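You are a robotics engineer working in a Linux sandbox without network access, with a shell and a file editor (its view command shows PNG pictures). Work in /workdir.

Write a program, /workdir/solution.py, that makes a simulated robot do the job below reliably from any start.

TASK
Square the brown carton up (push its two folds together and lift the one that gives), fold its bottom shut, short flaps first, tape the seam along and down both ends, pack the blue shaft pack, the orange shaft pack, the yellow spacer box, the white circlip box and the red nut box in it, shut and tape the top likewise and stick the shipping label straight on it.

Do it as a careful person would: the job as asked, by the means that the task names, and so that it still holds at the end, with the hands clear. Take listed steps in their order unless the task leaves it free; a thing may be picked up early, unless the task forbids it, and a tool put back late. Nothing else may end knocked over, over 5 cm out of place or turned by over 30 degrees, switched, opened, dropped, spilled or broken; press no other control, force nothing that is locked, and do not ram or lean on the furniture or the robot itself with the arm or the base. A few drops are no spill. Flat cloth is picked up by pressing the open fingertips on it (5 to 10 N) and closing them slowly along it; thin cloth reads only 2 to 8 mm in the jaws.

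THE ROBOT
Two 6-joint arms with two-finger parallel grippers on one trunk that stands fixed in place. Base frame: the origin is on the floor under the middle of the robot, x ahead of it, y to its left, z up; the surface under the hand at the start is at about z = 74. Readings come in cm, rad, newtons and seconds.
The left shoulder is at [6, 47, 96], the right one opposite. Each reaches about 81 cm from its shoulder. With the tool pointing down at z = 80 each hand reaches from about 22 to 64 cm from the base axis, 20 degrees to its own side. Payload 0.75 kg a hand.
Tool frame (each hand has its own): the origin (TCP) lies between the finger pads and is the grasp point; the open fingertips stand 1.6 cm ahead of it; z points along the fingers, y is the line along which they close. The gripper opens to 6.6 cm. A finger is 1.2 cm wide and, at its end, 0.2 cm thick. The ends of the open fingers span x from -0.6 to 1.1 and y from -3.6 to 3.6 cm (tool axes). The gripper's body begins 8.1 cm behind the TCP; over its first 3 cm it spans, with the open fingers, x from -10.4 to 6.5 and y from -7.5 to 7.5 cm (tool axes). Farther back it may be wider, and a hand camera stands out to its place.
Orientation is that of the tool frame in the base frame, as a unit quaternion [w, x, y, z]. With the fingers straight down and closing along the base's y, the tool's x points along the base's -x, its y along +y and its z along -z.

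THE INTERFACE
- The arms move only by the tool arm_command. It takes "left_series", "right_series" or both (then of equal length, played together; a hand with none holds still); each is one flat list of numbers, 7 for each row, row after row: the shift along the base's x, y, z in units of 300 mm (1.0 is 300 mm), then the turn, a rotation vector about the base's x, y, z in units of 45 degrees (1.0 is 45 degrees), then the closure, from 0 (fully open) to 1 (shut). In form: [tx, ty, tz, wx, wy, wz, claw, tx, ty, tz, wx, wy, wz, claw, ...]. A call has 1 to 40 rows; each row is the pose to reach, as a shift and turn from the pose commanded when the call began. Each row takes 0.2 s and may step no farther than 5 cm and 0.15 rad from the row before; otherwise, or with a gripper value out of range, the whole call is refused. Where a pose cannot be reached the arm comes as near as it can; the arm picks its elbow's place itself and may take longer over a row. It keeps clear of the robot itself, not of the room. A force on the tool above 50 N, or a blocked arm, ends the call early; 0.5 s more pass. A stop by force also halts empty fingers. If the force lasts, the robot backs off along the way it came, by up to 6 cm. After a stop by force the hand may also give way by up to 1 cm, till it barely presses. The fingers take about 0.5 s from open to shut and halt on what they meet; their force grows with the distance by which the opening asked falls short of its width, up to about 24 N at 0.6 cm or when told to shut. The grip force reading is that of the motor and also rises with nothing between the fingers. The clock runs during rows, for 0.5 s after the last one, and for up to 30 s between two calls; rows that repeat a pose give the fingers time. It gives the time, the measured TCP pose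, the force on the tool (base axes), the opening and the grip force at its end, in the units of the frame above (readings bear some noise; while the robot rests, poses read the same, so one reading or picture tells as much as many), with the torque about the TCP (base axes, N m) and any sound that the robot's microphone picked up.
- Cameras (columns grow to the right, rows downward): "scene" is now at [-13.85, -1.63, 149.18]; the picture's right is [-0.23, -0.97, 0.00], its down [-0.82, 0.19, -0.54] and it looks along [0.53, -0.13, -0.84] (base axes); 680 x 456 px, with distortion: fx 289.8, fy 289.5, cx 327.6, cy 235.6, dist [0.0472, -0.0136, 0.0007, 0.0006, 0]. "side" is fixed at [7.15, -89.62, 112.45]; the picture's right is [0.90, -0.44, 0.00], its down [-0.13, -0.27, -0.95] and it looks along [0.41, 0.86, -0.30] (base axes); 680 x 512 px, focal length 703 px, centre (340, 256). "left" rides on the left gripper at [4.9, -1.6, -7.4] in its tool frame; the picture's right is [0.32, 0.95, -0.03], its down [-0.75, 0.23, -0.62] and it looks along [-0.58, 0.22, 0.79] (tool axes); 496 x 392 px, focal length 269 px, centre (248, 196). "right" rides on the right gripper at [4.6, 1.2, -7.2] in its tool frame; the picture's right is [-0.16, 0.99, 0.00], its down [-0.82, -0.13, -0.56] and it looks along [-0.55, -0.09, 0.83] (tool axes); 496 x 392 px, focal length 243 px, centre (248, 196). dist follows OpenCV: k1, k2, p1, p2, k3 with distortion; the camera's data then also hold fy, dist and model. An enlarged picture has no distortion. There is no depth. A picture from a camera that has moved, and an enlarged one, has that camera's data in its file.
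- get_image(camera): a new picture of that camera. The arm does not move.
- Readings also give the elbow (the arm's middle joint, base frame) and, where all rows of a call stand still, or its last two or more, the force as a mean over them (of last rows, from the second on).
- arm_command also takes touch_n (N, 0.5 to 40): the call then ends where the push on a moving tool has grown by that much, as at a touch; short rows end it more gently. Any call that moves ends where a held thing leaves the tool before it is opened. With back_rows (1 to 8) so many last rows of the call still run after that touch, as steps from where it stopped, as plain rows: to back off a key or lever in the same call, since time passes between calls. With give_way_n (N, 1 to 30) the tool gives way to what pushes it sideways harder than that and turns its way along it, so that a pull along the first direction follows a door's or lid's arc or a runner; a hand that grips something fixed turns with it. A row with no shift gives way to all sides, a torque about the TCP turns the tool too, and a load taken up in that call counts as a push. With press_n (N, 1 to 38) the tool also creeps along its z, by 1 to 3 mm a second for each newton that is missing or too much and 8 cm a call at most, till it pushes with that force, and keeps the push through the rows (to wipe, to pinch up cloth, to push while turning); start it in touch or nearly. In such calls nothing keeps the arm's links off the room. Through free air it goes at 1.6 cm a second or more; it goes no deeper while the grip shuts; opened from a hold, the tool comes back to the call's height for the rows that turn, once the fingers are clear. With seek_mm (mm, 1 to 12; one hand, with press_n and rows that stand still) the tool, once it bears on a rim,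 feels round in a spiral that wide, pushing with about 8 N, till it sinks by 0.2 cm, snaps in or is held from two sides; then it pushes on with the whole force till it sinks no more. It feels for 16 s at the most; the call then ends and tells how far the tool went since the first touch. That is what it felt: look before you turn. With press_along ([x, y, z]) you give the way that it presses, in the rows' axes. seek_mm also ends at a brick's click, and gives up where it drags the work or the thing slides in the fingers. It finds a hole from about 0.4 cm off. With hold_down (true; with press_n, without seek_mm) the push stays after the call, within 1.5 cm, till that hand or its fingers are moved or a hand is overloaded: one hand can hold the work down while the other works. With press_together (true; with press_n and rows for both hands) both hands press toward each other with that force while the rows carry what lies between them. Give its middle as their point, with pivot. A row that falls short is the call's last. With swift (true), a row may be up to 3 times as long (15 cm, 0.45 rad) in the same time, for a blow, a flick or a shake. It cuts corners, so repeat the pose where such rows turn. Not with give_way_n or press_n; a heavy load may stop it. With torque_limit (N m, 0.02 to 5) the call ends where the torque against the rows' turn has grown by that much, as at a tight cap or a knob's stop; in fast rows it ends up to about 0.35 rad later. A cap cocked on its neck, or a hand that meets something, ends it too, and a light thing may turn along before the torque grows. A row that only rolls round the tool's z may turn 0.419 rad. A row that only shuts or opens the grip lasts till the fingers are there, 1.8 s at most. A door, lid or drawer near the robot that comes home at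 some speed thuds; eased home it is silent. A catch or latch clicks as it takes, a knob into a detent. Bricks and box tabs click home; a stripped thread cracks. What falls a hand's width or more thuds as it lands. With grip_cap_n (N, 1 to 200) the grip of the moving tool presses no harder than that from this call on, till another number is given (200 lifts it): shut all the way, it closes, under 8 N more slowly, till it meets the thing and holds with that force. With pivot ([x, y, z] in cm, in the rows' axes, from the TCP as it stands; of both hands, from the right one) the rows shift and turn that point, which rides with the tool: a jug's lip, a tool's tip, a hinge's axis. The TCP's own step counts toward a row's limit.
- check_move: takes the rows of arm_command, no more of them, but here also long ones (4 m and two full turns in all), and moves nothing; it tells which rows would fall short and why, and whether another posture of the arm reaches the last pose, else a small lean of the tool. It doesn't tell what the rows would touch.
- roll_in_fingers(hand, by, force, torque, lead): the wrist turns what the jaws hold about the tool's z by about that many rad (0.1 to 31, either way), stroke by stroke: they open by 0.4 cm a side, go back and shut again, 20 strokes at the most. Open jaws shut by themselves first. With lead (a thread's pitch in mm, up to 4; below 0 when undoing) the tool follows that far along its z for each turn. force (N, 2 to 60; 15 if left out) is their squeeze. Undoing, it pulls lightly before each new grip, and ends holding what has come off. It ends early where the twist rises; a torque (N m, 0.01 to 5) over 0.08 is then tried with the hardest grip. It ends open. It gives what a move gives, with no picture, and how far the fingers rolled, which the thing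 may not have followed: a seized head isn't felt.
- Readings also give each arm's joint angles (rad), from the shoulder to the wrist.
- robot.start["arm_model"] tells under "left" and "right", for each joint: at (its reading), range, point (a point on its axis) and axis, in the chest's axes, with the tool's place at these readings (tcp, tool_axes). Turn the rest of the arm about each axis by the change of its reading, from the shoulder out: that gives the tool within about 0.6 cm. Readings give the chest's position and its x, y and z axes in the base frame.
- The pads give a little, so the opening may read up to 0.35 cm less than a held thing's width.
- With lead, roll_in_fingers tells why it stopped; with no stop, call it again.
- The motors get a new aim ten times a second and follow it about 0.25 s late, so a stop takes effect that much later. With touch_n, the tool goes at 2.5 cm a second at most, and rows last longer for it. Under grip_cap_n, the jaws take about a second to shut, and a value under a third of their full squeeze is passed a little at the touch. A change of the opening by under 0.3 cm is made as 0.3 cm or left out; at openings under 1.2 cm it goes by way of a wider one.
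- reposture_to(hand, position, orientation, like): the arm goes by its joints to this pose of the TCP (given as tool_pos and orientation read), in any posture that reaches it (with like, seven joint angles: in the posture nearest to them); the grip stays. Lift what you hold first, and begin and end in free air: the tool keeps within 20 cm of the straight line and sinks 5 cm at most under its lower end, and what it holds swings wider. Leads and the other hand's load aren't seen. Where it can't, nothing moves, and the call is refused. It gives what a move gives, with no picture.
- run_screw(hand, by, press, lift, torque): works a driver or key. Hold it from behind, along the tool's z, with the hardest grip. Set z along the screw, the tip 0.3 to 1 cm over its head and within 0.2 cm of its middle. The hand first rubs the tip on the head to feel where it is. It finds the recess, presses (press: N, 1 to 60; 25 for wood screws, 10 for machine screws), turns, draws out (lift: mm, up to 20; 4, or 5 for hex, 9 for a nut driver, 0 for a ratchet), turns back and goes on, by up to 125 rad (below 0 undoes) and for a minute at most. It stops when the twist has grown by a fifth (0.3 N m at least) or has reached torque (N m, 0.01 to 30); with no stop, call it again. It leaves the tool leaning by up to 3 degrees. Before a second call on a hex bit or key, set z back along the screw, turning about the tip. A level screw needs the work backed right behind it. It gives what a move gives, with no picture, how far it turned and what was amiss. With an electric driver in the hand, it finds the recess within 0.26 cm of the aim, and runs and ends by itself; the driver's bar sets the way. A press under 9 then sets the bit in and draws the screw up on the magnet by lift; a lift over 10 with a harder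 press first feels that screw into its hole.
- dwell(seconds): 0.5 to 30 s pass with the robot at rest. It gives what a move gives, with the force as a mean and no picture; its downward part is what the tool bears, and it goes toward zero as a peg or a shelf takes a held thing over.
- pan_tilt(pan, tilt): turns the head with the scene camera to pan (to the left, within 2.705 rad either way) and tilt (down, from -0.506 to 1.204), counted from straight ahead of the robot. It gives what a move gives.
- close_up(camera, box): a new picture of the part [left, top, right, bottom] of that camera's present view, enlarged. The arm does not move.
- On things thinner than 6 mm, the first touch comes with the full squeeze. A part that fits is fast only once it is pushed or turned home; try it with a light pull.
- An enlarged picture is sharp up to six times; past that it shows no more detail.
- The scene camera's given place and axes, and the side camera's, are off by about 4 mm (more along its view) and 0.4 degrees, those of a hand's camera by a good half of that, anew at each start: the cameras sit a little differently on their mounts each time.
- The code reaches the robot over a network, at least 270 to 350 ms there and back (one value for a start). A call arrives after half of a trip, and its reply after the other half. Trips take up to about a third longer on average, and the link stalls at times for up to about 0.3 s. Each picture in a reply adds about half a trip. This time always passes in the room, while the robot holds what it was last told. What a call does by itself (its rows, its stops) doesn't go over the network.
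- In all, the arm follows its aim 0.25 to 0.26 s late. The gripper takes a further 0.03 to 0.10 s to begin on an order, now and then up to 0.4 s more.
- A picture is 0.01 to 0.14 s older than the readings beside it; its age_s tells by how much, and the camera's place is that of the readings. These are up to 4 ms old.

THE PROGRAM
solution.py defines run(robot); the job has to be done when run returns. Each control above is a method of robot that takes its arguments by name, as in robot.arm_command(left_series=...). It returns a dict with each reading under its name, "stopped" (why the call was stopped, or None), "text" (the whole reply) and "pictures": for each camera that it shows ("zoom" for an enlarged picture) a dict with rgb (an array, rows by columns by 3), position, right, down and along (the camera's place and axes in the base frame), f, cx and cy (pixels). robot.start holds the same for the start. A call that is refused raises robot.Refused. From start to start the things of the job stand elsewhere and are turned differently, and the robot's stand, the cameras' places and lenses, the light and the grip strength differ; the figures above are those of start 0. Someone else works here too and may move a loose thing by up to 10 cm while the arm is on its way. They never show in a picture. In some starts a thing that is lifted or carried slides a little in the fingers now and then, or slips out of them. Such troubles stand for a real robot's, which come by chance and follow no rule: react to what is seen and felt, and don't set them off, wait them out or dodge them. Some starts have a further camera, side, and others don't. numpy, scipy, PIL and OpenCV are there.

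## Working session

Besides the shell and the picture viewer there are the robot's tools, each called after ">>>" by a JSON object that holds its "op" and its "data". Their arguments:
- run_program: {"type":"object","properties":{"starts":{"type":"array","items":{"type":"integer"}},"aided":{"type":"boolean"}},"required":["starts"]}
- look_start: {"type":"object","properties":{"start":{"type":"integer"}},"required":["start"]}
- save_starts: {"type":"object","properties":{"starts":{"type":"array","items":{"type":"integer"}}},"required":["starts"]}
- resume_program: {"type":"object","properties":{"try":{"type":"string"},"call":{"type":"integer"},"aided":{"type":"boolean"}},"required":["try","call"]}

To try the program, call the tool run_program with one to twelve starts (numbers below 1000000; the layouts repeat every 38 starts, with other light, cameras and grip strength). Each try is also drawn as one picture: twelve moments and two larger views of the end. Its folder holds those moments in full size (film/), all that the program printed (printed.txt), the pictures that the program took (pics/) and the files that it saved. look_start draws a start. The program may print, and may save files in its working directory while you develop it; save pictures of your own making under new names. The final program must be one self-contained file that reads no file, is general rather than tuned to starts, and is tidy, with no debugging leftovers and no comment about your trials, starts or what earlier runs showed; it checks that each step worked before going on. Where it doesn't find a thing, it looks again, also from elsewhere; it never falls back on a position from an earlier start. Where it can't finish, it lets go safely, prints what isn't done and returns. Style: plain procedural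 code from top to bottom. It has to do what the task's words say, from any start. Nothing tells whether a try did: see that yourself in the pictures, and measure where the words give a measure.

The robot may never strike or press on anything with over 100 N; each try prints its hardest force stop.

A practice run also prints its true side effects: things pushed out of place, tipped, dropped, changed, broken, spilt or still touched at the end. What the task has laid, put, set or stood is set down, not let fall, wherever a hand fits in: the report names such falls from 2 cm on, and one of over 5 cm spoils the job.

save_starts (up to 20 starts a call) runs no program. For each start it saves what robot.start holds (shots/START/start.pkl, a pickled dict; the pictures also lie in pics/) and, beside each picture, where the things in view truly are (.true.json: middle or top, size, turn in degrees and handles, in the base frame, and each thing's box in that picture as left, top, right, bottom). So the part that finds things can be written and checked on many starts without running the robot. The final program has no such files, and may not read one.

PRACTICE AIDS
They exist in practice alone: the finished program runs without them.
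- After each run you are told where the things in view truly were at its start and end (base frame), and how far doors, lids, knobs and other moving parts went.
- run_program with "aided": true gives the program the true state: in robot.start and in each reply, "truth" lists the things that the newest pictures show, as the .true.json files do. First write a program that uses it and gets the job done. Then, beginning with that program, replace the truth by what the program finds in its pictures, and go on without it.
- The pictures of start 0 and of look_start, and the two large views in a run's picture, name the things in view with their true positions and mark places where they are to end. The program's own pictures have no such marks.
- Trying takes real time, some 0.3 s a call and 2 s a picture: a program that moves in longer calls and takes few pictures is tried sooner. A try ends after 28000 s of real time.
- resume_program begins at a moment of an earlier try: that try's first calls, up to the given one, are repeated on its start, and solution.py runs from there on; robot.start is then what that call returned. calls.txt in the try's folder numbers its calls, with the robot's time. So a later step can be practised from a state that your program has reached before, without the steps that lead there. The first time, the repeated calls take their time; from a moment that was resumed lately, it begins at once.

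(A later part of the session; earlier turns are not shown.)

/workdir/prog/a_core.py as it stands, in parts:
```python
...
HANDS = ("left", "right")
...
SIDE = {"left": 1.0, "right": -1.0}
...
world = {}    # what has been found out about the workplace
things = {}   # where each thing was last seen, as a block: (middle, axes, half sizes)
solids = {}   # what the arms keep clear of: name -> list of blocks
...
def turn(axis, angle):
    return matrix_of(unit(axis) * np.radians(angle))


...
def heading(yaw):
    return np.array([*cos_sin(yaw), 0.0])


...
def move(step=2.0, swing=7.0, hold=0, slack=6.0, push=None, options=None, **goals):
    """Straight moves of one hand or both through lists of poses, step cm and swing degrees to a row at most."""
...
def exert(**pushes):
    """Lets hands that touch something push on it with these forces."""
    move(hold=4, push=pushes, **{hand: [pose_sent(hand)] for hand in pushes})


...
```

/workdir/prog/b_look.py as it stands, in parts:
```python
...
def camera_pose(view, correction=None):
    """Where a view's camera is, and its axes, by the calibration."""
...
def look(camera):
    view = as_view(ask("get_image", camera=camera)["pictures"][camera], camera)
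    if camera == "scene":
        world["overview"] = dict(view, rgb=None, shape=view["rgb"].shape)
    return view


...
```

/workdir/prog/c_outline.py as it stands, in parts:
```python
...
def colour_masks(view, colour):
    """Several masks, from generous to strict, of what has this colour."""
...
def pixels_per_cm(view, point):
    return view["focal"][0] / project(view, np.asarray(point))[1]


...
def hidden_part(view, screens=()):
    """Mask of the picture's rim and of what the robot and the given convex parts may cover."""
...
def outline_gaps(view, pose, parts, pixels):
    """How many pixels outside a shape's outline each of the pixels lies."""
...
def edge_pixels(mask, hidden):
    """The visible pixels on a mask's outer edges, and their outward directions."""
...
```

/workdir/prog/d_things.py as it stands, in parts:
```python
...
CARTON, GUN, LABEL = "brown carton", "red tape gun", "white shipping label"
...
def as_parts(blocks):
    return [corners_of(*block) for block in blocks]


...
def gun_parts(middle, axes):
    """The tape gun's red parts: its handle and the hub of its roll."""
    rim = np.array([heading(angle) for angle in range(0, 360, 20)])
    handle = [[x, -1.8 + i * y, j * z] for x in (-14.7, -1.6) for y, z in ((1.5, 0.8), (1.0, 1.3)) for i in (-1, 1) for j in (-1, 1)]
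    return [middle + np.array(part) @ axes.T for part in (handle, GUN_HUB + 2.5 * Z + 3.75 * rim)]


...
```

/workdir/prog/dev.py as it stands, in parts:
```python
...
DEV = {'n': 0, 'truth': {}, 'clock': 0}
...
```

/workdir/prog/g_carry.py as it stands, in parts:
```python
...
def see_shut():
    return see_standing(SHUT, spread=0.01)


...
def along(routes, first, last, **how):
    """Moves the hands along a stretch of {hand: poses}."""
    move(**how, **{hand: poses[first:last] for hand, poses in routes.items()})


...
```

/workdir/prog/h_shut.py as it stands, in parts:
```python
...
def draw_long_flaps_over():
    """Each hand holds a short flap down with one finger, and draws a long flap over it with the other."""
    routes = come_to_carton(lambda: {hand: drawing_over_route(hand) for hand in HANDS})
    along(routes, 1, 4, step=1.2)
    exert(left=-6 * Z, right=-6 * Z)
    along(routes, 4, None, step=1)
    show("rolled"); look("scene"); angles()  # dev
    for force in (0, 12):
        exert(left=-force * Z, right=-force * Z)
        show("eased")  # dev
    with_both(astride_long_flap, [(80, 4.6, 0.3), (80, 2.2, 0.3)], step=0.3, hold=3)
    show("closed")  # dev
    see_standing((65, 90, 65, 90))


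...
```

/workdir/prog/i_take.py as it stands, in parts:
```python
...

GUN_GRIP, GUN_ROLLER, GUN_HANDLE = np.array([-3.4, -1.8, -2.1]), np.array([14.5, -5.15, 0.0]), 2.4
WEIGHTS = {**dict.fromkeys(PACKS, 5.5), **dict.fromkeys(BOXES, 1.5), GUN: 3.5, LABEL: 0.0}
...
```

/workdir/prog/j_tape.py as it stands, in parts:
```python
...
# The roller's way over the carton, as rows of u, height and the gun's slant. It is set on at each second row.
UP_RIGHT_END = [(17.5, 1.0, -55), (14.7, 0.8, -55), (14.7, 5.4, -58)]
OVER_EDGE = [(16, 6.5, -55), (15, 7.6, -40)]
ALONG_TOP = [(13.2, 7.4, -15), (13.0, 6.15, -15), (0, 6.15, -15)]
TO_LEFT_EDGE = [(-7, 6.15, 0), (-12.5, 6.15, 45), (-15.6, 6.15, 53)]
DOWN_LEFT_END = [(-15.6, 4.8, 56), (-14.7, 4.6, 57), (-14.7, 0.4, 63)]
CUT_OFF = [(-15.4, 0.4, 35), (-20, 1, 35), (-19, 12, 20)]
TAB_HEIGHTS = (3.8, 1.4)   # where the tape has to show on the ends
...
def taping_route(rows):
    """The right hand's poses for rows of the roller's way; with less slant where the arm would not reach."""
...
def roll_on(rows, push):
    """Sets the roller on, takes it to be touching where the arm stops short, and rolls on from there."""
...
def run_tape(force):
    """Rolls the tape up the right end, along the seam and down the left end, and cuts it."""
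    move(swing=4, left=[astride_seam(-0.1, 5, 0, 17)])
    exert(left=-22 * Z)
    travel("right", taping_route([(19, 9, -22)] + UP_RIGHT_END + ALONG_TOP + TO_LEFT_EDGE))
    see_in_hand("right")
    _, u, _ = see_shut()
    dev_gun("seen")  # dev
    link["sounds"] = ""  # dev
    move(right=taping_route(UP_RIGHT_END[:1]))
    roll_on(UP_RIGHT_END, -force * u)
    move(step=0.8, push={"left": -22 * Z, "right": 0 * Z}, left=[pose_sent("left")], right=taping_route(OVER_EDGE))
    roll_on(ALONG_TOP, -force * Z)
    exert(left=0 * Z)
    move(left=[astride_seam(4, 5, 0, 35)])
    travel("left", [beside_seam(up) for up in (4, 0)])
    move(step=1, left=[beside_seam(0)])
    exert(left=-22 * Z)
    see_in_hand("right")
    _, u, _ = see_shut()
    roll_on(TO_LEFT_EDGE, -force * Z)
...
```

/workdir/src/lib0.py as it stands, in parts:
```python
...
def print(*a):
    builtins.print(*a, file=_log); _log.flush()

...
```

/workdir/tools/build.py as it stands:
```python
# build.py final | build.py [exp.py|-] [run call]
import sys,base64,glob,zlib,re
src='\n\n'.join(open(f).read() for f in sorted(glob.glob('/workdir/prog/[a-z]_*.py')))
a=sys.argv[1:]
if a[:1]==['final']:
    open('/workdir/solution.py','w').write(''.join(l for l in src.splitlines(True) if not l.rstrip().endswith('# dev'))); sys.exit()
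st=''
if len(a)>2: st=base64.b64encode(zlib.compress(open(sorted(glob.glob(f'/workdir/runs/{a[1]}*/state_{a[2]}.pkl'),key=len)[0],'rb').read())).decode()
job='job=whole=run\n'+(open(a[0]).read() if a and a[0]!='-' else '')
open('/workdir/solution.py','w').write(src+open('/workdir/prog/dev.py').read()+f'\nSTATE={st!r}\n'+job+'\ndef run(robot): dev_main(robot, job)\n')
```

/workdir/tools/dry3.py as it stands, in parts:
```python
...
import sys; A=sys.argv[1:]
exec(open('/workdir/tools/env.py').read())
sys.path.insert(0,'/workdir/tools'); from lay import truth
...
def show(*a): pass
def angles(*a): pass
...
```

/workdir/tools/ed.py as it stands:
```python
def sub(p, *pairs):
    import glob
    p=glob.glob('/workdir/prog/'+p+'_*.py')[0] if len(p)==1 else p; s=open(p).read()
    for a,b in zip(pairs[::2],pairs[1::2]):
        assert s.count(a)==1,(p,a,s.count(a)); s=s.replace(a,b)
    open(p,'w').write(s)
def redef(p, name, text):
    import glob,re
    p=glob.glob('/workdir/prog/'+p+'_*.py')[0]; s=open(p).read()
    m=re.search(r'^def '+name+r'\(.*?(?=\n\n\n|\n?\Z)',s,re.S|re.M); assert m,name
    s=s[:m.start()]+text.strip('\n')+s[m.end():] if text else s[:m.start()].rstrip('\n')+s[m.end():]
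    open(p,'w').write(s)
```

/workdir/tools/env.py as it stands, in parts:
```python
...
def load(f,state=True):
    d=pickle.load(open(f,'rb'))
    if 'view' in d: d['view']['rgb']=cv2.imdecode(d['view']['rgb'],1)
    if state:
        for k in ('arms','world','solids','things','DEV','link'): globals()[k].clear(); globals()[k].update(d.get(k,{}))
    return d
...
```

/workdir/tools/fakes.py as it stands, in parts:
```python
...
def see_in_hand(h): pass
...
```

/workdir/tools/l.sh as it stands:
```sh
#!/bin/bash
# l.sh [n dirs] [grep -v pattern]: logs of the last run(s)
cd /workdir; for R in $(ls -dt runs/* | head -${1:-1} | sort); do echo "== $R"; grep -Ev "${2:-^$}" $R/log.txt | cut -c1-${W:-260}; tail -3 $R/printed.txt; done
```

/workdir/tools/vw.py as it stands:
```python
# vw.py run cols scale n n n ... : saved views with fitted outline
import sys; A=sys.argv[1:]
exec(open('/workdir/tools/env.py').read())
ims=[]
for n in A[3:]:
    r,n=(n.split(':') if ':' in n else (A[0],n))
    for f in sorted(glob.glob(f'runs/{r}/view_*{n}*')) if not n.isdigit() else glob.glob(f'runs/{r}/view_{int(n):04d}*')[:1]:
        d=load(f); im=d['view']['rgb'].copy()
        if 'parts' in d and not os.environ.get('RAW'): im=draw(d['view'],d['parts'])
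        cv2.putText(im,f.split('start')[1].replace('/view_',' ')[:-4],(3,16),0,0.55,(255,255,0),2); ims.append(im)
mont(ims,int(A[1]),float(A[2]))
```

```bash
cd /workdir; W=150 tools/l.sh 1 'carton fit|heard' | head -48; sed -n '/^def spotted/,$p' prog/d_things.py; ls runs/089_start7/view*gun*; python3 tools/vw.py 089_start7 3 0.8 $(ls runs/089_start7/view*gun* | head -3 | sed 's/.*view_0*//;s/_.*//')
```

```text
== runs/089_start7
221  carton (30.40 -19.90 88.20) -53.00 90  {backB:1.9}
224  carton (30.40 -19.90 88.20) -53.00 90  {backB:1.9}
226 shorts carton (30.40 -20.00 88.20) -53.00 90  {backB:1.9 leftB:106.0 rightB:109.8}
230  carton (30.40 -20.00 88.20) -53.00 90  {backB:1.9 leftB:55.4 rightB:57.5}
233 rolled l p [36.62 -5.45 95.94] dp [0.78 0.75 0.15] dR [-1.3  1.3  2.2] F [-2.  10.5  5.2] w 6.59
233 rolled r p [ 39.27 -23.37  95.93] dp [-0.1  -0.06  0.14] dR [ 1.2 -1.1  1.2] F [-11.2  -4.9   8.1] w 6.58
234  carton (30.40 -20.70 88.20) -46.00 90  {backB:18.8 backwall:92.4 frontB:37.7 leftB:92.5 leftwall:87.6 rightB:94.2 rightwall:87.6}
235 eased l p [36.64 -5.65 96.12] dp [0.8  0.56 0.34] dR [-0.8  0.8  2. ] F [-2.3 10.7  0.5] w 6.59
235 eased r p [ 39.39 -23.35  95.91] dp [ 0.02 -0.04  0.12] dR [ 0.5 -0.2  0.5] F [-8.8 -4.8  3.9] w 6.59
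236 eased l p [36.61 -5.77 96.02] dp [0.76 0.43 0.24] dR [-1.   0.7  1.7] F [-1.7  9.1  7.9] w 6.59
236 eased r p [ 39.36 -23.33  95.9 ] dp [-0.01 -0.02  0.11] dR [0.3 0.  0.4] F [-5.4 -4.5 12.9] w 6.57
237 closed l p [36.69 -5.21 94.51] dp [1.67 0.62 0.64] dR [-2.8  1.5  4.1] F [ 8.9 -2.7 14.2] w 3.35
237 closed r p [ 39.94 -23.64  94.25] dp [-0.46  0.46  0.37] dR [ 1.8 -0.5  1.7] F [-15.9  -2.1  15. ] w 2.62
238  carton (30.90 -20.50 88.20) -49.00 90  {backB:42.4 frontB:64.3 leftB:92.2 rightB:92.8}
238 CKPT  t 510.20 cpu 3.73
241  carton (31.00 -20.40 88.20) -49.00 90  {backB:20.5 frontB:64.3 rightB:92.7}
244 astride carton (31.00 -20.40 88.20) -49.00 90  {backB:51.3 frontB:64.3 leftB:88.4 rightB:92.7}
244 astride l p [30.97 -6.62 97.39] dp [0.58 0.06 1.27] dR [-0.7 -1.4 -0.4] F [ 2.1 -1.4 10.9] w 6.59
247 out carton (31.10 -21.20 88.20) -46.00 90  {backB:48.3 frontB:61.3 rightB:88.0}
249 held l p [30.39 -6.85 93.9 ] dp [-0.01 -0.17  0.38] dR [-0.4 -0.8 -0.7] F [ 2.  -2.4 16.7] w 4.98
251  carton (30.70 -21.60 88.20) -46.00 90  {}
252 spotted red tape gun scene 0.77 0.77 [ 44.76 -44.65  77.52] -23.70
255 not confirmed red tape gun right [-0.36 -0.01 -0.   -0.31] 0.66 0.60
256 spotted red tape gun scene 0.77 0.40 [ 44.5  -44.67  77.52] -21.70 err [-0.53  0.03 -0.17] 0.30
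259 grip red tape gun r p [ 40.86 -45.14  75.41] dp [ 0.18 -0.05 -0.01] dR [-0.1 -0.2 -0.1] F [-5.2 -1.   4.1] w 2.18
260 trial r p [ 40.45 -45.09  77.2 ] dp [-0.23 -0.   -0.22] dR [0.2 0.3 0.2] F [  7.2   2.3 -12.8] w 2.18
260 strength 65.06 126.00
261 lifted r p [ 40.62 -45.21  85.22] dp [-0.06 -0.13 -0.19] dR [ 0.1  0.  -0.3] F [  0.8  -1.5 -10.4] w 2.18
265 in hand red tape gun [-0.17 -0.03  0.17 -0.32 13.2  -0.75] 0.89 0.62 (off [-0.51 -0.15  0.01])
266  carton (30.60 -22.00 88.20) -46.00 90  {backT:-1.7}
267 seen true [18.8   3.7   8.13] model [18.71  3.45  8.72] sent [18.68  3.65  9.28] w 2.18 carton [-0.15 -0.59  0.17] 0 
271 on -0.22 true [14.65  0.16 -0.34] model [14.7   0.02  0.58] sent [14.48 -0.    0.8 ] w 2.18 carton [-0.15 -0.59  0.17] 0 
273 rolled true [14.77  0.06  3.75] model [14.57 -0.14  5.07] sent [14.7 -0.   5.4] w 2.18 carton [-0.15 -0.59  0.17] 2 
277 on -0.24 true [14.17  0.2   5.58] model [13.77  0.13  6.15] sent [12.99 -0.    5.91] w 2.18 carton [-0.15 -0.59  0.17] 3 
279 rolled true [-0.87 -4.97  6.78] model [ 0.41 -0.14  5.83] sent [-0.    0.    6.15] w 2.16 carton [-0.08 -0.66  0.17] 3 snap
285 in hand red tape gun [  0.29  -0.24   0.76   4.25 -12.56  -1.86] 0.87 0.64 (off [-0.48 -0.27  0.11])
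286  carton (30.80 -21.90 88.20) -46.00 90  {}
289 on 1.41 true [-13.08  -6.44   6.56] model [-13.28  -0.32   6.15] sent [-12.54  -0.02   7.56] w 1.95 carton [-0.18 -0.26  0.17] 3 snap
291 on 0.62 true [-11.77  -6.75   6.64] model [-12.46  -0.02   6.15] sent [-12.49  -0.     6.77] w 1.95 carton [-0.18 -0.26  0.17] 3 snap
293 rolled true [-16.23  -7.04   4.53] model [-16.32  -0.33   4.47] sent [-15.6   -0.     6.15] w 1.92 carton [-0.18 -0.26  0.17] 3 snap
296 on 0.16 true [-15.1   -7.52   4.07] model [-14.7    0.12   4.12] sent [-14.86  -0.     4.6 ] w 1.95 carton [-0.18 -0.26  0.17] 3 snap
298 rolled true [-14.99  -8.6    0.47] model [-14.06  -0.04   0.46] sent [-14.7  -0.    0.4] w 1.96 carton [ 0.25 -0.25  0.17] 3 snap
302 in hand red tape gun [0. 0. 0. 0. 0. 0.] 0.00 0.00 (off [-1.81  0.64 -0.43])
314  carton (31.10 -22.20 88.20) -46.00 90  {}
315 tape [1.68 0.96 0.96 0.97 0.98 0.98 0.98 0.98 0.99 1.   0.99]
315 roomiest left 2.53 (-180 -17)
315 roomiest right 1.79 (40 17)
def spotted(name, view, least_seen):
    """Looks for a thing in one view and, if enough of its outline shows, notes where it is."""
    fits = [fit for fit in sightings(name, view) if fit[1] > 0.7 and fit[2] > least_seen]
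    dev_view("spot_" + name.split()[0] + name.split()[-1], view)  # dev
    if not fits:
        note("not spotted", name, view["camera"])  # dev
        return False
    numbers = max(fits, key=lambda fit: fit[0])[3]
    if name != GUN and heading(numbers[2]) @ (X if name == LABEL else -Y) < 0:
        numbers[2] += 180
    note_place(name, as_block(name, numbers))
    dev_spotted(name, view, max(fits, key=lambda fit: fit[0])[1:])  # dev
    return True


def confirmed(name, view):
    """Whether a view shows a thing about where it is thought to be. If so, its place is corrected."""
    middle, axes, half = things[name]

    def block(numbers):
        return middle + axes @ numbers[:3], axes @ turn(Z, numbers[3]), half

    hidden = hidden_part(view, as_parts(solids[CARTON]) if name != CARTON else ())
    end_on = name in PACKS and view["camera"] in HANDS   # such a view tells little about the place along the pack
    guesses, spread = [[way, 0, 0, 0] for way in ((0,) if end_on else (0, 3, -3, 6, -6, 9, -9))], [0.06 if end_on else 0.7, 0.7, 0.03, 4]
    numbers, agreement, seen = max((best_fit(view, name.split()[0], hidden, lambda n: looks_of(name, block(n))[k], guesses, spread)
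                                    for k in range(len(looks_of(name, things[name])))), key=lambda fit: fit[1])
    dev_view("conf_" + name.split()[0] + name.split()[-1], view, parts=looks_of(name, block(numbers))[0])  # dev
    if agreement < 0.7 or seen < 0.3 or length(numbers[:2]) > 1.8 or abs(numbers[3]) > 10:
        note("not confirmed", name, view["camera"], numbers, agreement, seen)  # dev
        return False
    note_place(name, block(numbers * [1, 1, 0, 1]))
    dev_spotted(name, view, (agreement, seen))  # dev
    return True


def look_around(pan=-0.15):
    """Turns the head to the work area and gives views of its left, middle and right part."""
    ask("pan_tilt", pan=pan, tilt=0.85)
    look("scene")
    middle, axes, half = WORK_AREA
    return [look_closely(corners_of(middle + y * Y, axes, [half[0] - 4, half[1] - 42, 0]), 0) for y in (0, 40, -40)]


def searched_out(name, views):
    """Looks closely at the likeliest patches in wide views until one of them is the thing."""
    fits = sorted((fit for view in views for fit in sightings(name, view)), key=lambda fit: -fit[0])
    tried = []
    for block in (as_block(name, fit[3]) for fit in fits):
        if len(tried) < 4 and all(length(block[0] - place) > 6 for place in tried):
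            tried.append(block[0])
            if spotted(name, look_closely(corners_of(*block), 5), 0.6):
                return True
    return False


def peek(hand, target):
    """Brings a hand's camera above a point and gives its view, or None where the arm cannot get there."""
    away = unit((target - shoulder(hand)) * FLAT)
    for back, height, angle in itertools.product((4, 10, 16), (20, 27), (-15, 0, 15)):
        pose = (target - back * away + height * Z, tool(lean(away, angle), x=-away), FULL_OPENING)
        if room_along(hand, [pose]) > 3:
            travel(hand, [pose])
            return look(hand)
    return None


def find(name):
    """Finds a thing on the table, where it was last seen or elsewhere, and gives its middle, axes and half sizes."""
    if name in things:
        view = look_closely(corners_of(*things[name]), 5)
        if spotted(name, view, 0.6) or confirmed(name, view):
            return things[name]
    free_hands = [hand for hand in HANDS if not arms[hand]["holds"]]
    spots = [things[name][0]] if name in things else []
    for pan in (-0.15, 0.1):
        for spot in spots:
            hand = min(free_hands, key=lambda hand: length(spot - shoulder(hand)))
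            view = peek(hand, spot)
            if view and spotted(name, view, 0.5):
                return things[name]
        for hand in free_hands:
            park(hand)
        if searched_out(name, look_around(pan)):
            return things[name]
        spots = [np.array([x, y, world["table"]]) for y in (35, 8, -18, -45) for x in (32, 60)]
    raise Trouble(f"the {name} is not to be found")
runs/089_start7/view_0252_spot_redgun.pkl
runs/089_start7/view_0255_conf_redgun.pkl
runs/089_start7/view_0256_conf_redgun.pkl
runs/089_start7/view_0335_spot_redgun.pkl
runs/089_start7/view_0338_conf_redgun.pkl
runs/089_start7/view_0339_conf_redgun.pkl
runs/089_start7/view_0361_spot_redgun.pkl
runs/089_start7/view_0364_conf_redgun.pkl
runs/089_start7/view_0365_conf_redgun.pkl
runs/089_start7/view_0387_spot_redgun.pkl
runs/089_start7/view_0390_conf_redgun.pkl
runs/089_start7/view_0391_conf_redgun.pkl
runs/089_start7/view_0413_spot_redgun.pkl
runs/089_start7/view_0416_conf_redgun.pkl
runs/089_start7/view_0417_conf_redgun.pkl
```

View /workdir/v/a.png

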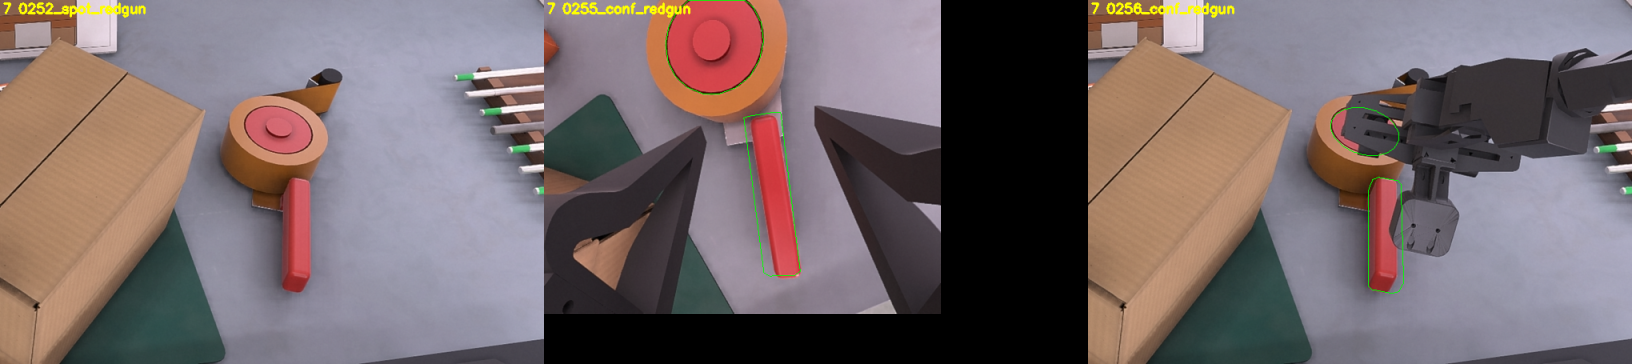

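```bash
cd /workdir; sed -n '1,/^def spotted/p' prog/d_things.py; cat prog/c_outline.py
```

```text
# ------------------------------------------------------------------ finding the things

PACKS = ("blue shaft pack", "orange shaft pack")
BOXES = ("yellow spacer box", "white circlip box", "red nut box")
CARTON, GUN, LABEL = "brown carton", "red tape gun", "white shipping label"
HALF_SIZES = {**dict.fromkeys(PACKS, (12.3, 1.5, 1.4)), **dict.fromkeys(BOXES, (3.72, 2.5, 1.87)),
              CARTON: (21.5, 13.1, 0.77), GUN: (15.35, 6.25, 2.9), LABEL: (5.7, 3.8, 0.01)}
FEEDER_HEIGHT = 7.5
WORK_AREA = (np.array([49.0, -14.0, 78.0]), np.eye(3), np.array([30.0, 72.0, 9.0]))
HALF_LENGTH, HALF_WIDTH, BOARD, FLAP = 13.5, 8.0, 0.4, 8.0   # the carton's inside, its board and its flaps
HINGE_HEIGHTS = (5.1, 4.7, 5.1, 4.7)                         # above the walls' middle: near, right, far and left flap
OPEN, SHUT = (0, 0, 0, 0), (90, 90, 90, 90)                  # the angles of these flaps
MAT = 0.2
GUN_HUB = np.array([3.95, 1.05, 0.0])


def carton_blocks(middle, axes, upper, lower, corner_angle=90.0):
    """Each wall with its upper and its lower flap; upper and lower give the flaps' angles."""
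    slant, blocks = heading(corner_angle), []
    for k, (along, hinge) in enumerate(zip((X, slant, -X, -slant), HINGE_HEIGHTS)):
        half, out = (HALF_LENGTH, HALF_WIDTH)[k % 2], np.array([along[1], -along[0], 0])
        centre = (-HALF_WIDTH * slant, HALF_LENGTH * X, HALF_WIDTH * slant, -HALF_LENGTH * X)[k] + BOARD / 2 * out
        blocks.append((centre, [along, out, Z], [half, BOARD / 2, hinge]))
        for up, angle in ((Z, upper[k]), (-Z, lower[k])):
            c, s = cos_sin(angle)
            blocks.append((centre + hinge * up + (FLAP / 2 - 0.1) * (c * up - s * out), [along, c * out + s * up, c * up - s * out],
                           [half - 0.3, BOARD / 2, FLAP / 2 + 0.1]))
    return [(middle + axes @ centre, axes @ np.transpose(rows), np.array(half)) for centre, rows, half in blocks]


def as_parts(blocks):
    return [corners_of(*block) for block in blocks]


def gun_blocks(middle, axes):
    """The tape gun's handle, head and roll. Its x points to its head."""
    blocks = [([-8.15, -1.8, 0], 0, [6.6, 1.5, 1.3]), ([12, -3.6, 0], 0, [3.7, 2.8, 2.9])]
    blocks += [(GUN_HUB, yaw, [5.4, 2.2, 2.9]) for yaw in (0, 45, 90, 135)]
    return [(middle + axes @ centre, axes @ turn(Z, yaw), np.array(half)) for centre, yaw, half in blocks]


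def gun_parts(middle, axes):
    """The tape gun's red parts: its handle and the hub of its roll."""
    rim = np.array([heading(angle) for angle in range(0, 360, 20)])
    handle = [[x, -1.8 + i * y, j * z] for x in (-14.7, -1.6) for y, z in ((1.5, 0.8), (1.0, 1.3)) for i in (-1, 1) for j in (-1, 1)]
    return [middle + np.array(part) @ axes.T for part in (handle, GUN_HUB + 2.5 * Z + 3.75 * rim)]


def as_block(name, numbers):
    """Middle, axes and half sizes of a thing on the table, from its x, y, yaw, scale and extra height."""
    x, y, yaw, scale, lift = numbers
    half = scale * np.array(HALF_SIZES[name])
    return np.array([x, y, world["table"] + lift + (FEEDER_HEIGHT if name == LABEL else half[2])]), turn(Z, yaw), half


def looks_of(name, block):
    """The shapes that a thing's colour may take. Of a white box, any side may be as dark as the table."""
    middle, axes, _ = block
    corners = corners_of(*block)
    if name == CARTON:
        return [as_parts(carton_blocks(middle, axes @ turn(X, 90), OPEN, OPEN, 2.0))]
    if name == GUN:
        return [gun_parts(middle, axes)]
    if name == "white circlip box":
        return [[corners[[1, 3, 5, 7] + feet]] for feet in ([0, 2, 4, 6], [], [0, 2], [0, 4])]
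    return [[corners]]


def sightings(name, view):
    """Fits of a thing to each patch of its colour in the work area: (merit, agreement, share seen, numbers)."""
    hidden = hidden_part(view, as_parts(solids.get(CARTON, []) if name != CARTON else []))
    spread = np.array([3, 3, 30, 0.03 if name in BOXES else 1e-4, 1e-4 if world["table felt"] else 1.0])
    anchor = np.vstack(looks_of(name, as_block(name, [0, 0, 0, 1, 0]))[0][:1 if name == GUN else None]).mean(0)
    others = [block for other in PACKS + BOXES + (LABEL,) if other != name for block in solids.get(other, [])]
    for mask in colour_masks(view, name.split()[0]):
        edges = edge_pixels(mask, hidden)
        for contour in cv2.findContours(mask, cv2.RETR_EXTERNAL, cv2.CHAIN_APPROX_SIMPLE)[0]:
            if cv2.contourArea(contour) < 100:
                continue
            spot = point_at(view, np.array(cv2.minAreaRect(contour)[0]), anchor[2])
            area = cv2.contourArea(cv2.convexHull(contour)) / pixels_per_cm(view, spot) ** 2
            if not 5 < area < 12 * np.prod(HALF_SIZES[name][:2]) or gap_to(spot, [WORK_AREA]) > 0 or gap_to(spot, others) < 0.5:
                continue
            guesses = [[*(spot - turn(Z, yaw) @ anchor)[:2], yaw, 1, 0] for yaw in range(-180, 180, 12)]
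            if name in things and gap_to(spot, [things[name]]) < 1:
                guesses.append([*things[name][0][:2], yaw_of(things[name][1][:, 0]), 1, 0])
            for k in range(len(looks_of(name, as_block(name, guesses[0])))):
                numbers, agreement, seen = fit_outline(view, edges, hidden, lambda n: looks_of(name, as_block(name, n))[k], guesses, spread)
                yield agreement ** 2 * seen * area ** 0.15, agreement, seen, numbers


def note_place(name, block):
    things[name] = middle, axes, _ = block
    solids[name] = gun_blocks(middle, axes) if name == GUN else [block]
    if name == LABEL:
        solids[name].append((middle + axes @ [3, 0, -FEEDER_HEIGHT / 2], axes, np.array([5.5, 5.9, FEEDER_HEIGHT / 2])))


def spotted(name, view, least_seen):
# ------------------------------------------------------------------ outlines in pictures

# Hue range and the ranges of saturation to try, both of log(red / green) and log(green / blue).
COLOURS = {"brown": (25, 80, [(0.17, 1.2), (0.2, 0.68)]), "blue": (190, 260, [(0.25, 2), (0.38, 2)]),
           "orange": (22, 60, [(0.45, 2), (0.62, 2)]), "yellow": (62, 100, [(0.4, 2), (0.62, 2)]),
           "red": (-25, 27, [(0.3, 2), (0.45, 2)]), "green": (130, 202, [(0.16, 2), (0.24, 2)])}


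def colour_logs(view, blur=0.8):
    """Logarithms of the colours, with the camera's colour cast taken out."""
    logs = np.log(cv2.GaussianBlur(view["rgb"].astype(np.float32), (0, 0), blur) + 8)
    if view["camera"] not in world["casts"]:
        pale = logs[(np.ptp(logs, axis=2) < 0.3) & (logs.max(2) < 5.5)]
        pale = pale[pale.mean(1) > np.percentile(pale.mean(1), 95) - 0.8]
        world["casts"][view["camera"]] = np.median(pale - pale.mean(1, keepdims=True), 0)
    return logs - world["casts"][view["camera"]]


def colour_masks(view, colour):
    """Several masks, from generous to strict, of what has this colour."""
    logs = colour_logs(view)
    warm, yellow = logs[..., 0] - logs[..., 1], logs[..., 1] - logs[..., 2]
    hue, saturation, light = (np.degrees(np.arctan2(yellow, warm)) + 60) % 360 - 60, np.hypot(warm, yellow), logs.mean(2)
    if colour == "white":
        brightest = np.percentile(light, 99.7)
        masks = [(saturation < 0.25) & (light > brightest - less) for less in (0.62, 0.5, 0.4, 0.31, 0.23, 0.16, 0.1)]
    else:
        low, high, ranges = COLOURS[colour]
        masks = [(hue > low) & (hue < high) & (saturation > least) & (saturation < most) for least, most in ranges]
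    if colour == "orange" and masks[1].any():   # in bright light it is as pale as the carton, but redder
        masks.append(masks[0] & (logs[..., 0] > np.percentile(logs[masks[1], 0], 70) - 0.12))
    return [cv2.medianBlur(mask.astype(np.uint8), 3) for mask in masks]


def pixels_per_cm(view, point):
    return view["focal"][0] / project(view, np.asarray(point))[1]


def point_at(view, pixel, height):
    """Where the line of sight through a pixel of an undistorted picture comes to this height."""
    place, axes = camera_pose(view)
    ray = axes @ np.append((pixel - view["centre"]) / view["focal"], 1)
    return place + ray * (height - place[2]) / min(ray[2], -1e-3)


def silhouette(view, parts):
    """Mask of a shape that is given as a list of convex parts, each by its corners."""
    mask = np.zeros(view["rgb"].shape[:2], np.uint8)
    for part in parts:
        cv2.fillConvexPoly(mask, cv2.convexHull(np.int32(16 * project(view, part)[0].clip(-9999, 9999))), 1, shift=4)
    return mask


def hidden_part(view, screens=()):
    """Mask of the picture's rim and of what the robot and the given convex parts may cover."""
    platform = [np.array([[x, y, 83.5] for x in (8, 18) for y in (-62, 62)])] * (view["camera"] == "scene")
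    hidden = cv2.dilate(silhouette(view, [*screens, *platform]), np.ones((9, 9), np.uint8))
    cv2.rectangle(hidden, (0, 0), hidden.shape[::-1], 1, 6)
    for hand in HANDS:
        middles, radii = arm_balls(hand, view["joints"][hand][None], view["openings"][hand], loaded=False)
        upper_arm = np.linspace(shoulder(hand), arm_points(hand, view["joints"][hand])[3], 6)
        pixels, depths = project(view, np.vstack([middles[0], upper_arm]))
        for pixel, depth, radius in zip(pixels, depths, 1.15 * np.r_[radii, [5] * 6] + 0.4):
            if depth > 1.3 * radius:
                cv2.circle(hidden, np.int32(pixel).tolist(), int(radius * view["focal"][0] / depth), 1, -1)
    return hidden > 0


def outline_gaps(view, pose, parts, pixels):
    """How many pixels outside a shape's outline each of the pixels lies."""
    gaps = []
    for part in parts:
        corners = project(view, part, pose)[0]
        corners = corners[cv2.convexHull(corners.astype(np.float32), returnPoints=False)[:, 0]]
        normals = unit((np.roll(corners, -1, 0) - corners) @ [[0, -1], [1, 0]] + 1e-12)
        gaps.append((pixels @ normals.T - (corners * normals).sum(1)).max(1))
    return np.min(gaps, 0)


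def edge_pixels(mask, hidden):
    """The visible pixels on a mask's outer edges, and their outward directions."""
    contours = cv2.findContours(mask, cv2.RETR_EXTERNAL, cv2.CHAIN_APPROX_NONE)[0]
    contours = [contour for contour in contours if len(contour) > 20]
    filled = cv2.GaussianBlur(cv2.drawContours(np.zeros(mask.shape, np.float32), contours, -1, 1, -1), (0, 0), 1.5)
    pixels = np.vstack([np.zeros((0, 2), int)] + [contour[:, 0] for contour in contours])
    columns, rows = pixels[~hidden[pixels[:, 1], pixels[:, 0]]].T
    outward = unit(1e-9 - np.stack(np.gradient(filled)[::-1], -1)[rows, columns])
    return np.column_stack([columns, rows]) + outward / 2, outward


def fit_outline(view, edges, hidden, shape, guesses, spread, tolerance=0.17):
    """Fits shape(numbers) to edges, from the best of the guesses on, which hold to about spread.

    Gives the numbers, the share of the shape's visible outline that the edges confirm, and that share of its whole outline.
    """
    pose, middle = camera_pose(view), np.vstack(shape(guesses[0])).mean(0)
    scale = pixels_per_cm(view, middle)
    pixels, outward = (part[::max(1, int(0.2 * scale))] for part in edges)

    def matching(numbers, reach):
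        gaps, beyond = outline_gaps(view, pose, shape(numbers), np.vstack([pixels, pixels + outward])).reshape(2, -1)
        return pixels[(np.abs(gaps) < reach * scale + 1) & (beyond - gaps > 0.8)]

    def misfit(steps, near, reach):
        gaps = outline_gaps(view, pose, shape(guess + steps * spread), near) / (0.3 * reach * scale)
        return np.r_[np.sign(gaps) * np.sqrt(np.log1p(gaps ** 2)), steps]

    guess = np.array(max(guesses, key=lambda numbers: len(matching(numbers, 1.5))), float)
    steps = np.zeros(len(guess))
    for reach in (3.0, 1.0, 0.4):
        steps = least_squares(misfit, steps, args=(matching(guess + steps * spread, reach), reach), max_nfev=12, ftol=1e-3).x
    numbers = guess + steps * spread
    own = silhouette(view, shape(numbers))
    whole, visible = (edge_pixels(own, part)[0] for part in (np.zeros_like(hidden), hidden))
    confirmed = (cKDTree(edges[0]).query(visible)[0] < tolerance * scale + 1).sum()
    return numbers, confirmed / (len(visible) + 1), confirmed / (len(whole) + 1)


def best_fit(view, colour, hidden, shape, guesses, spread, tolerance=0.17):
    """The best fit of a shape to any of a colour's masks."""
    return max((fit_outline(view, edge_pixels(mask, hidden), hidden, shape, guesses, np.array(spread), tolerance)
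                for mask in colour_masks(view, colour)), key=lambda fit: fit[1] * fit[2])
```

```bash
cd /workdir; cat > /tmp/t.py <<'E'
exec(open('/workdir/tools/env.py').read())
fs=[]
for r in ('083_start2','086_start0','088_start12','088_start23','089_start7','088_start3'):
    c=sorted(glob.glob(f'runs/{r}/view*conf_redgun.pkl')); s=sorted(glob.glob(f'runs/{r}/view*spot_redgun.pkl'))
    fs+=c[:1]+s[1:2]
data=[]
for f in fs:
    d=load(f); v=d['view']
    if GUN not in things: continue
    hid=hidden_part(v,as_parts(solids[CARTON])); e=edge_pixels(colour_masks(v,'red')[1],hid); m,a,_=things[GUN]
    pose=camera_pose(v); sc=pixels_per_cm(v,m); g=outline_gaps(v,pose,gun_parts(m,a),e[0]); px=e[0][np.abs(g)<1.0*sc][::3]
    data.append((v,pose,px,m,a,sc))
def parts(p,m,a):
    rim = np.array([heading(angle) for angle in range(0, 360, 20)])
    h=[[x,-1.8+i*y,j*z] for x in (p[0],-1.6) for y,z in ((p[1],p[2]-0.45),(p[1]-0.45,p[2])) for i in (-1,1) for j in (-1,1)]
    return [m+np.array(q)@a.T for q in (h,np.array([p[3],p[4],p[5]])+p[6]*rim)]
def res(x):
    out=[]
    for k,(v,pose,px,m,a,sc) in enumerate(data):
        n=x[7+3*k:10+3*k]; out.append(outline_gaps(v,pose,parts(x,m+[n[0],n[1],0],a@turn(Z,n[2])),px)/sc)
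    return np.concatenate(out)
x0=np.r_[-14.7,1.5,1.3,3.95,1.05,2.5,3.75,np.zeros(3*len(data))]
r=least_squares(res,x0,loss='cauchy',f_scale=0.1); print(r.x[:7],r.x[7:].reshape(-1,3).T,[d[0]['camera'] for d in data],np.median(np.abs(r.fun)),(np.abs(r.fun)<0.2).mean())
E
python3 /tmp/t.py; grep -h -A12 '"red tape gun"' shots/0/pics/*side*true.json shots/0/*side*true.json 2>/dev/null | tr -d ' \n' | cut -c1-300
```

```text
[-14.44   1.05   1.72   4.32   0.88   2.47   3.73] [[-0.63 -0.65  0.69 -0.35  0.26 -0.45  0.23 -0.6   0.72 -0.65]
 [-0.21 -0.04 -0.92  0.55  0.61  0.38 -0.61  0.26 -0.79 -0.2 ]
 [ 0.87  0.8  -1.93  1.62  1.83  1.19  1.39  1.78 -3.11  0.46]] ['right', 'right', 'scene', 'right', 'scene', 'right', 'scene', 'right', 'scene', 'scene'] 0.037219482626718293 0.9571893904141461
```

```bash
cd /workdir; python3 - <<'E'
s=open('/tmp/t.py').read()
s=s.replace("    data.append(","""    t=DEV['truth'].get(GUN)
    if not t or 'gauge' not in DEV: continue
    m=np.array(t['centre'])+DEV['gauge']; m[2]=world['table']+2.9; a=turn(Z,t['yaw'] if heading(t['yaw'])@a[:,0]>0 else t['yaw']+180); print(f[5:28],DEV['gauge'],(np.array(t['handles'][0])-t['centre'])@a,t['size'])
    data.append(""")
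s=s.replace("[[x,-1.8+i*y,j*z] for x in (p[0],-1.6)","[[x,p[7]+i*y,j*z] for x in (p[0],p[8])").replace("x[7+3*k:10+3*k]","x[9+3*k:12+3*k]").replace("3.75,np.zeros","3.75,-1.8,-1.6,np.zeros").replace("r.x[:7],r.x[7:]","r.x[:9],r.x[9:]").replace("return np.concatenate(out)","return np.r_[np.concatenate(out),(x[9:].reshape(-1,3)*[.1,.1,.03]).ravel()]")
open('/tmp/t.py','w').write(s)
E
python3 /tmp/t.py
```

```text
083_start2/view_0544_co [ 0.24 -0.35  0.12] [-9.4  -1.77  0.  ] [30.7, 12.5, 5.8]
086_start0/view_0272_co [-0.11  0.05 -0.11] [-9.34 -1.9   0.  ] [30.7, 12.5, 5.8]
086_start0/view_0518_sp [-0.11  0.05 -0.11] [-9.42 -1.71  0.  ] [30.7, 12.5, 5.8]
088_start12/view_0278_c [-0.19 -0.29  0.01] [-9.31 -1.78  0.  ] [30.7, 12.5, 5.8]
088_start12/view_0129_s [-0.19 -0.29  0.01] [-9.31 -1.78  0.  ] [30.7, 12.5, 5.8]
088_start23/view_0282_c [ 0.32  0.11 -0.05] [-9.29 -1.68  0.  ] [30.7, 12.5, 5.8]
088_start23/view_0131_s [ 0.32  0.11 -0.05] [-9.29 -1.68  0.  ] [30.7, 12.5, 5.8]
089_start7/view_0255_co [ 0.54  0.21 -0.11] [-9.33 -1.72  0.  ] [30.7, 12.5, 5.8]
089_start7/view_0335_sp [ 0.54  0.21 -0.11] [-9.35 -1.71  0.  ] [30.7, 12.5, 5.8]
088_start3/view_0129_sp [0.06 0.23 0.02] [-9.34 -1.66  0.  ] [30.7, 12.5, 5.8]
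[-15.27   1.05   1.73   3.55   0.98   2.43   3.75  -1.7   -2.4 ] [[-0.53 -0.35 -0.07 -0.32 -0.06  0.11  0.21 -0.18  0.18  0.2 ]
 [-0.18  0.15 -0.06  0.12 -0.19  0.51  0.02 -0.08 -0.22  0.03]
 [-0.06  0.56 -0.34 -0.1  -0.24  0.65 -0.15  0.13  0.17 -0.36]] ['right', 'right', 'scene', 'right', 'scene', 'right', 'scene', 'right', 'scene', 'scene'] 0.03450708751622844 0.9568609453877925
```

```bash
cd /workdir; cat > /tmp/e.py <<'E'
exec(open('/workdir/tools/ed.py').read())
sub('d','[3.95, 1.05, 0.0]','[3.55, 1.0, 0.0]','([-8.15, -1.8, 0], 0, [6.6, 1.5, 1.3])','([-8.85, -1.7, 0], 0, [6.45, 1.2, 1.7])',
'[[x, -1.8 + i * y, j * z] for x in (-14.7, -1.6) for y, z in ((1.5, 0.8), (1.0, 1.3))','[[x, -1.7 + i * y, j * z] for x in (-15.3, -2.4) for y, z in ((1.05, 1.3), (0.6, 1.75))','GUN_HUB + 2.5 * Z','GUN_HUB + 2.45 * Z')
sub('i','[-3.4, -1.8, -2.1]','[-3.9, -1.7, -2.1]')
sub('h','''    exert(left=-6 * Z, right=-6 * Z)
    along(routes, 4, None, step=1)
    show("rolled"); look("scene"); angles()  # dev
    for force in (0, 12):
        exert(left=-force * Z, right=-force * Z)
        show("eased")  # dev
''','''    exert(left=-15 * Z, right=-15 * Z)
    along(routes, 4, None, step=1, push={hand: things[CARTON][1] @ [0, -6.5 * SIDE[hand], -15] for hand in HANDS})
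    show("rolled"); look("scene"); angles()  # dev
''')
sub('j','''UP_RIGHT_END = [(17.5, 1.0, -55), (14.7, 0.8, -55), (14.7, 5.4, -58)]
OVER_EDGE = [(16, 6.5, -55), (15, 7.6, -40)]
ALONG_TOP = [(13.2, 7.4, -15), (13.0, 6.15, -15), (0, 6.15, -15)]
TO_LEFT_EDGE = [(-7, 6.15, 0), (-12.5, 6.15, 45), (-15.6, 6.15, 53)]
''','''UP_RIGHT_END = [(17.5, 1.0, -55), (14.7, 0.8, -55), (14.7, 5.4, -58)]
OVER_EDGE = [(16, 6.5, -55), (15, 7.8, -40)]
TO_MIDDLE = [(11.5, 7.6, -15), (11.3, 6.15, -15), (0, 6.15, -15)]
FROM_MIDDLE = [(0.5, 7.2, -10), (0.5, 6.15, -10), (-7, 6.15, 0)]
TO_LEFT_EDGE = [(-10, 6.15, 25), (-12.5, 6.15, 45), (-15.6, 6.15, 53)]
''','UP_RIGHT_END + ALONG_TOP + TO_LEFT_EDGE','UP_RIGHT_END + TO_MIDDLE + TO_LEFT_EDGE','roll_on(ALONG_TOP','roll_on(TO_MIDDLE',
'''    exert(left=-22 * Z)
    see_in_hand("right")
    _, u, _ = see_shut()
    roll_on(TO_LEFT''','''    exert(left=-22 * Z)
    move(step=0.6, push={"right": 0 * Z}, right=taping_route(FROM_MIDDLE[:1]))
    see_in_hand("right")
    _, u, _ = see_shut()
    roll_on(FROM_MIDDLE, -force * Z)
    roll_on(TO_LEFT''')
E
python3 /tmp/e.py; cat > exp/one.py <<'E'
def job(robot):
    DEV['allow']=DEV.get('troubles',0)+1
    global dev_steps
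    old=dev_steps
    def dev_steps(steps):
        s=old(steps); return s[:1]+[(t,lambda: 1/0) for t,_ in s[1:]]
    whole(robot)
E
python3 tools/build.py exp/one.py 088_start7 220
```

```text
(no output)
```

>>> {"op": "resume_program", "data": {"try": "088_start7", "call": 220, "aided": true}}

```text
start 7: the program ran to its end; ended at 866 s after 176 calls; force stops 0; side effects: none; picture: runs/090_start7/film.png
truly, at the start (base frame, cm): brown carton middle [42.6, -2.1, 75.2], turned -80.0 degrees; blue shaft pack middle [63.1, 11.5, 76.3], turned -101.0 degrees; brown carton inside top [38.2, -2.8, 83.4], turned -80.0 degrees; orange shaft pack middle [60.9, -18.2, 76.3], turned -83.0 degrees; yellow spacer box middle [34.7, 27.1, 76.8], turned -33.0 degrees; white circlip box middle [43.4, 21.6, 76.8], turned 72.0 degrees; red nut box middle [38.6, 35.6, 76.8], turned -74.0 degrees; shipping label middle [55.6, 32.4, 82.4], turned -58.0 degrees; brown carton front bottom flap middle [33.6, -3.6, 75.2], turned to 0.0 degrees (shut 90.0, open 0.0); brown carton left bottom flap middle [33.1, 1.9, 75.9], turned to 0.0 degrees (shut 90.0, open 0.0); label feeder middle [57.8, 33.7, 78.6], turned -58.0 degrees; brown carton back bottom flap middle [36.3, -19.4, 76.2], turned to 0.0 degrees (shut 90.0, open 0.0); brown carton left wall middle [41.7, 3.4, 75.9], turned to 2.0 degrees (shut 90.0, open 0.0); brown carton back wall middle [45.3, -17.8, 76.2], turned to 178.0 degrees (shut 90.0, open 0.0); brown carton right bottom flap middle [37.7, -24.7, 75.5], turned to -0.0 degrees (shut 90.0, open 0.0); brown carton right wall middle [46.3, -23.3, 75.5], turned to 2.0 degrees (shut 90.0, open 0.0)
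truly, at the end (base frame, cm): brown carton middle [31.0, -21.4, 88.2], turned -50.0 degrees; blue shaft pack middle [63.1, 11.5, 76.3], turned -101.0 degrees; brown carton inside top [37.3, -16.2, 92.7], turned -50.0 degrees; orange shaft pack middle [61.2, -18.1, 76.3], turned -82.0 degrees; yellow spacer box middle [34.7, 27.1, 76.8], turned -33.0 degrees; white circlip box middle [43.4, 21.6, 76.8], turned 72.0 degrees; red nut box middle [38.6, 35.6, 76.8], turned -74.0 degrees; shipping label middle [55.6, 32.4, 82.4], turned -58.0 degrees; brown carton right bottom flap middle [43.4, -23.6, 92.9], turned to 90.0 degrees (shut 90.0, open 0.0); brown carton right wall middle [46.0, -26.7, 88.2], turned to 89.9 degrees (shut 90.0, open 0.0); red tape gun middle [45.1, -45.4, 77.8], turned -23.0 degrees; brown carton front bottom flap middle [34.1, -18.8, 93.3], turned to 90.2 degrees (shut 90.0, open 0.0)
truly, parts that move: brown carton front bottom flap turns from 90 (shut) to 0 (open) degrees: 0 at the start, 0 to 90.3 on the way, 90.2 at the end; brown carton left bottom flap turns from 90 (shut) to 0 (open) degrees: 0 at the start, -0.9 to 105.5 on the way, 90 at the end; brown carton back bottom flap turns from 90 (shut) to 0 (open) degrees: 0 at the start, 0 to 90.3 on the way, 90.3 at the end; brown carton left wall turns from 90 (shut) to 0 (open) degrees: 2 at the start, 2 to 90 on the way, 89.9 at the end; brown carton back wall turns from 90 (shut) to 0 (open) degrees: 178 at the start, 90 to 178 on the way, 90.1 at the end; brown carton right bottom flap turns from 90 (shut) to 0 (open) degrees: -0 at the start, -1.1 to 109.6 on the way, 90 at the end; brown carton right wall turns from 90 (shut) to 0 (open) degrees: 2 at the start, 2 to 90 on the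 way, 89.9 at the end; brown carton left top flap turns from 90 (shut) to 0 (open) degrees: -0 at the start, -0 to -0 on the way, -0 at the end
```

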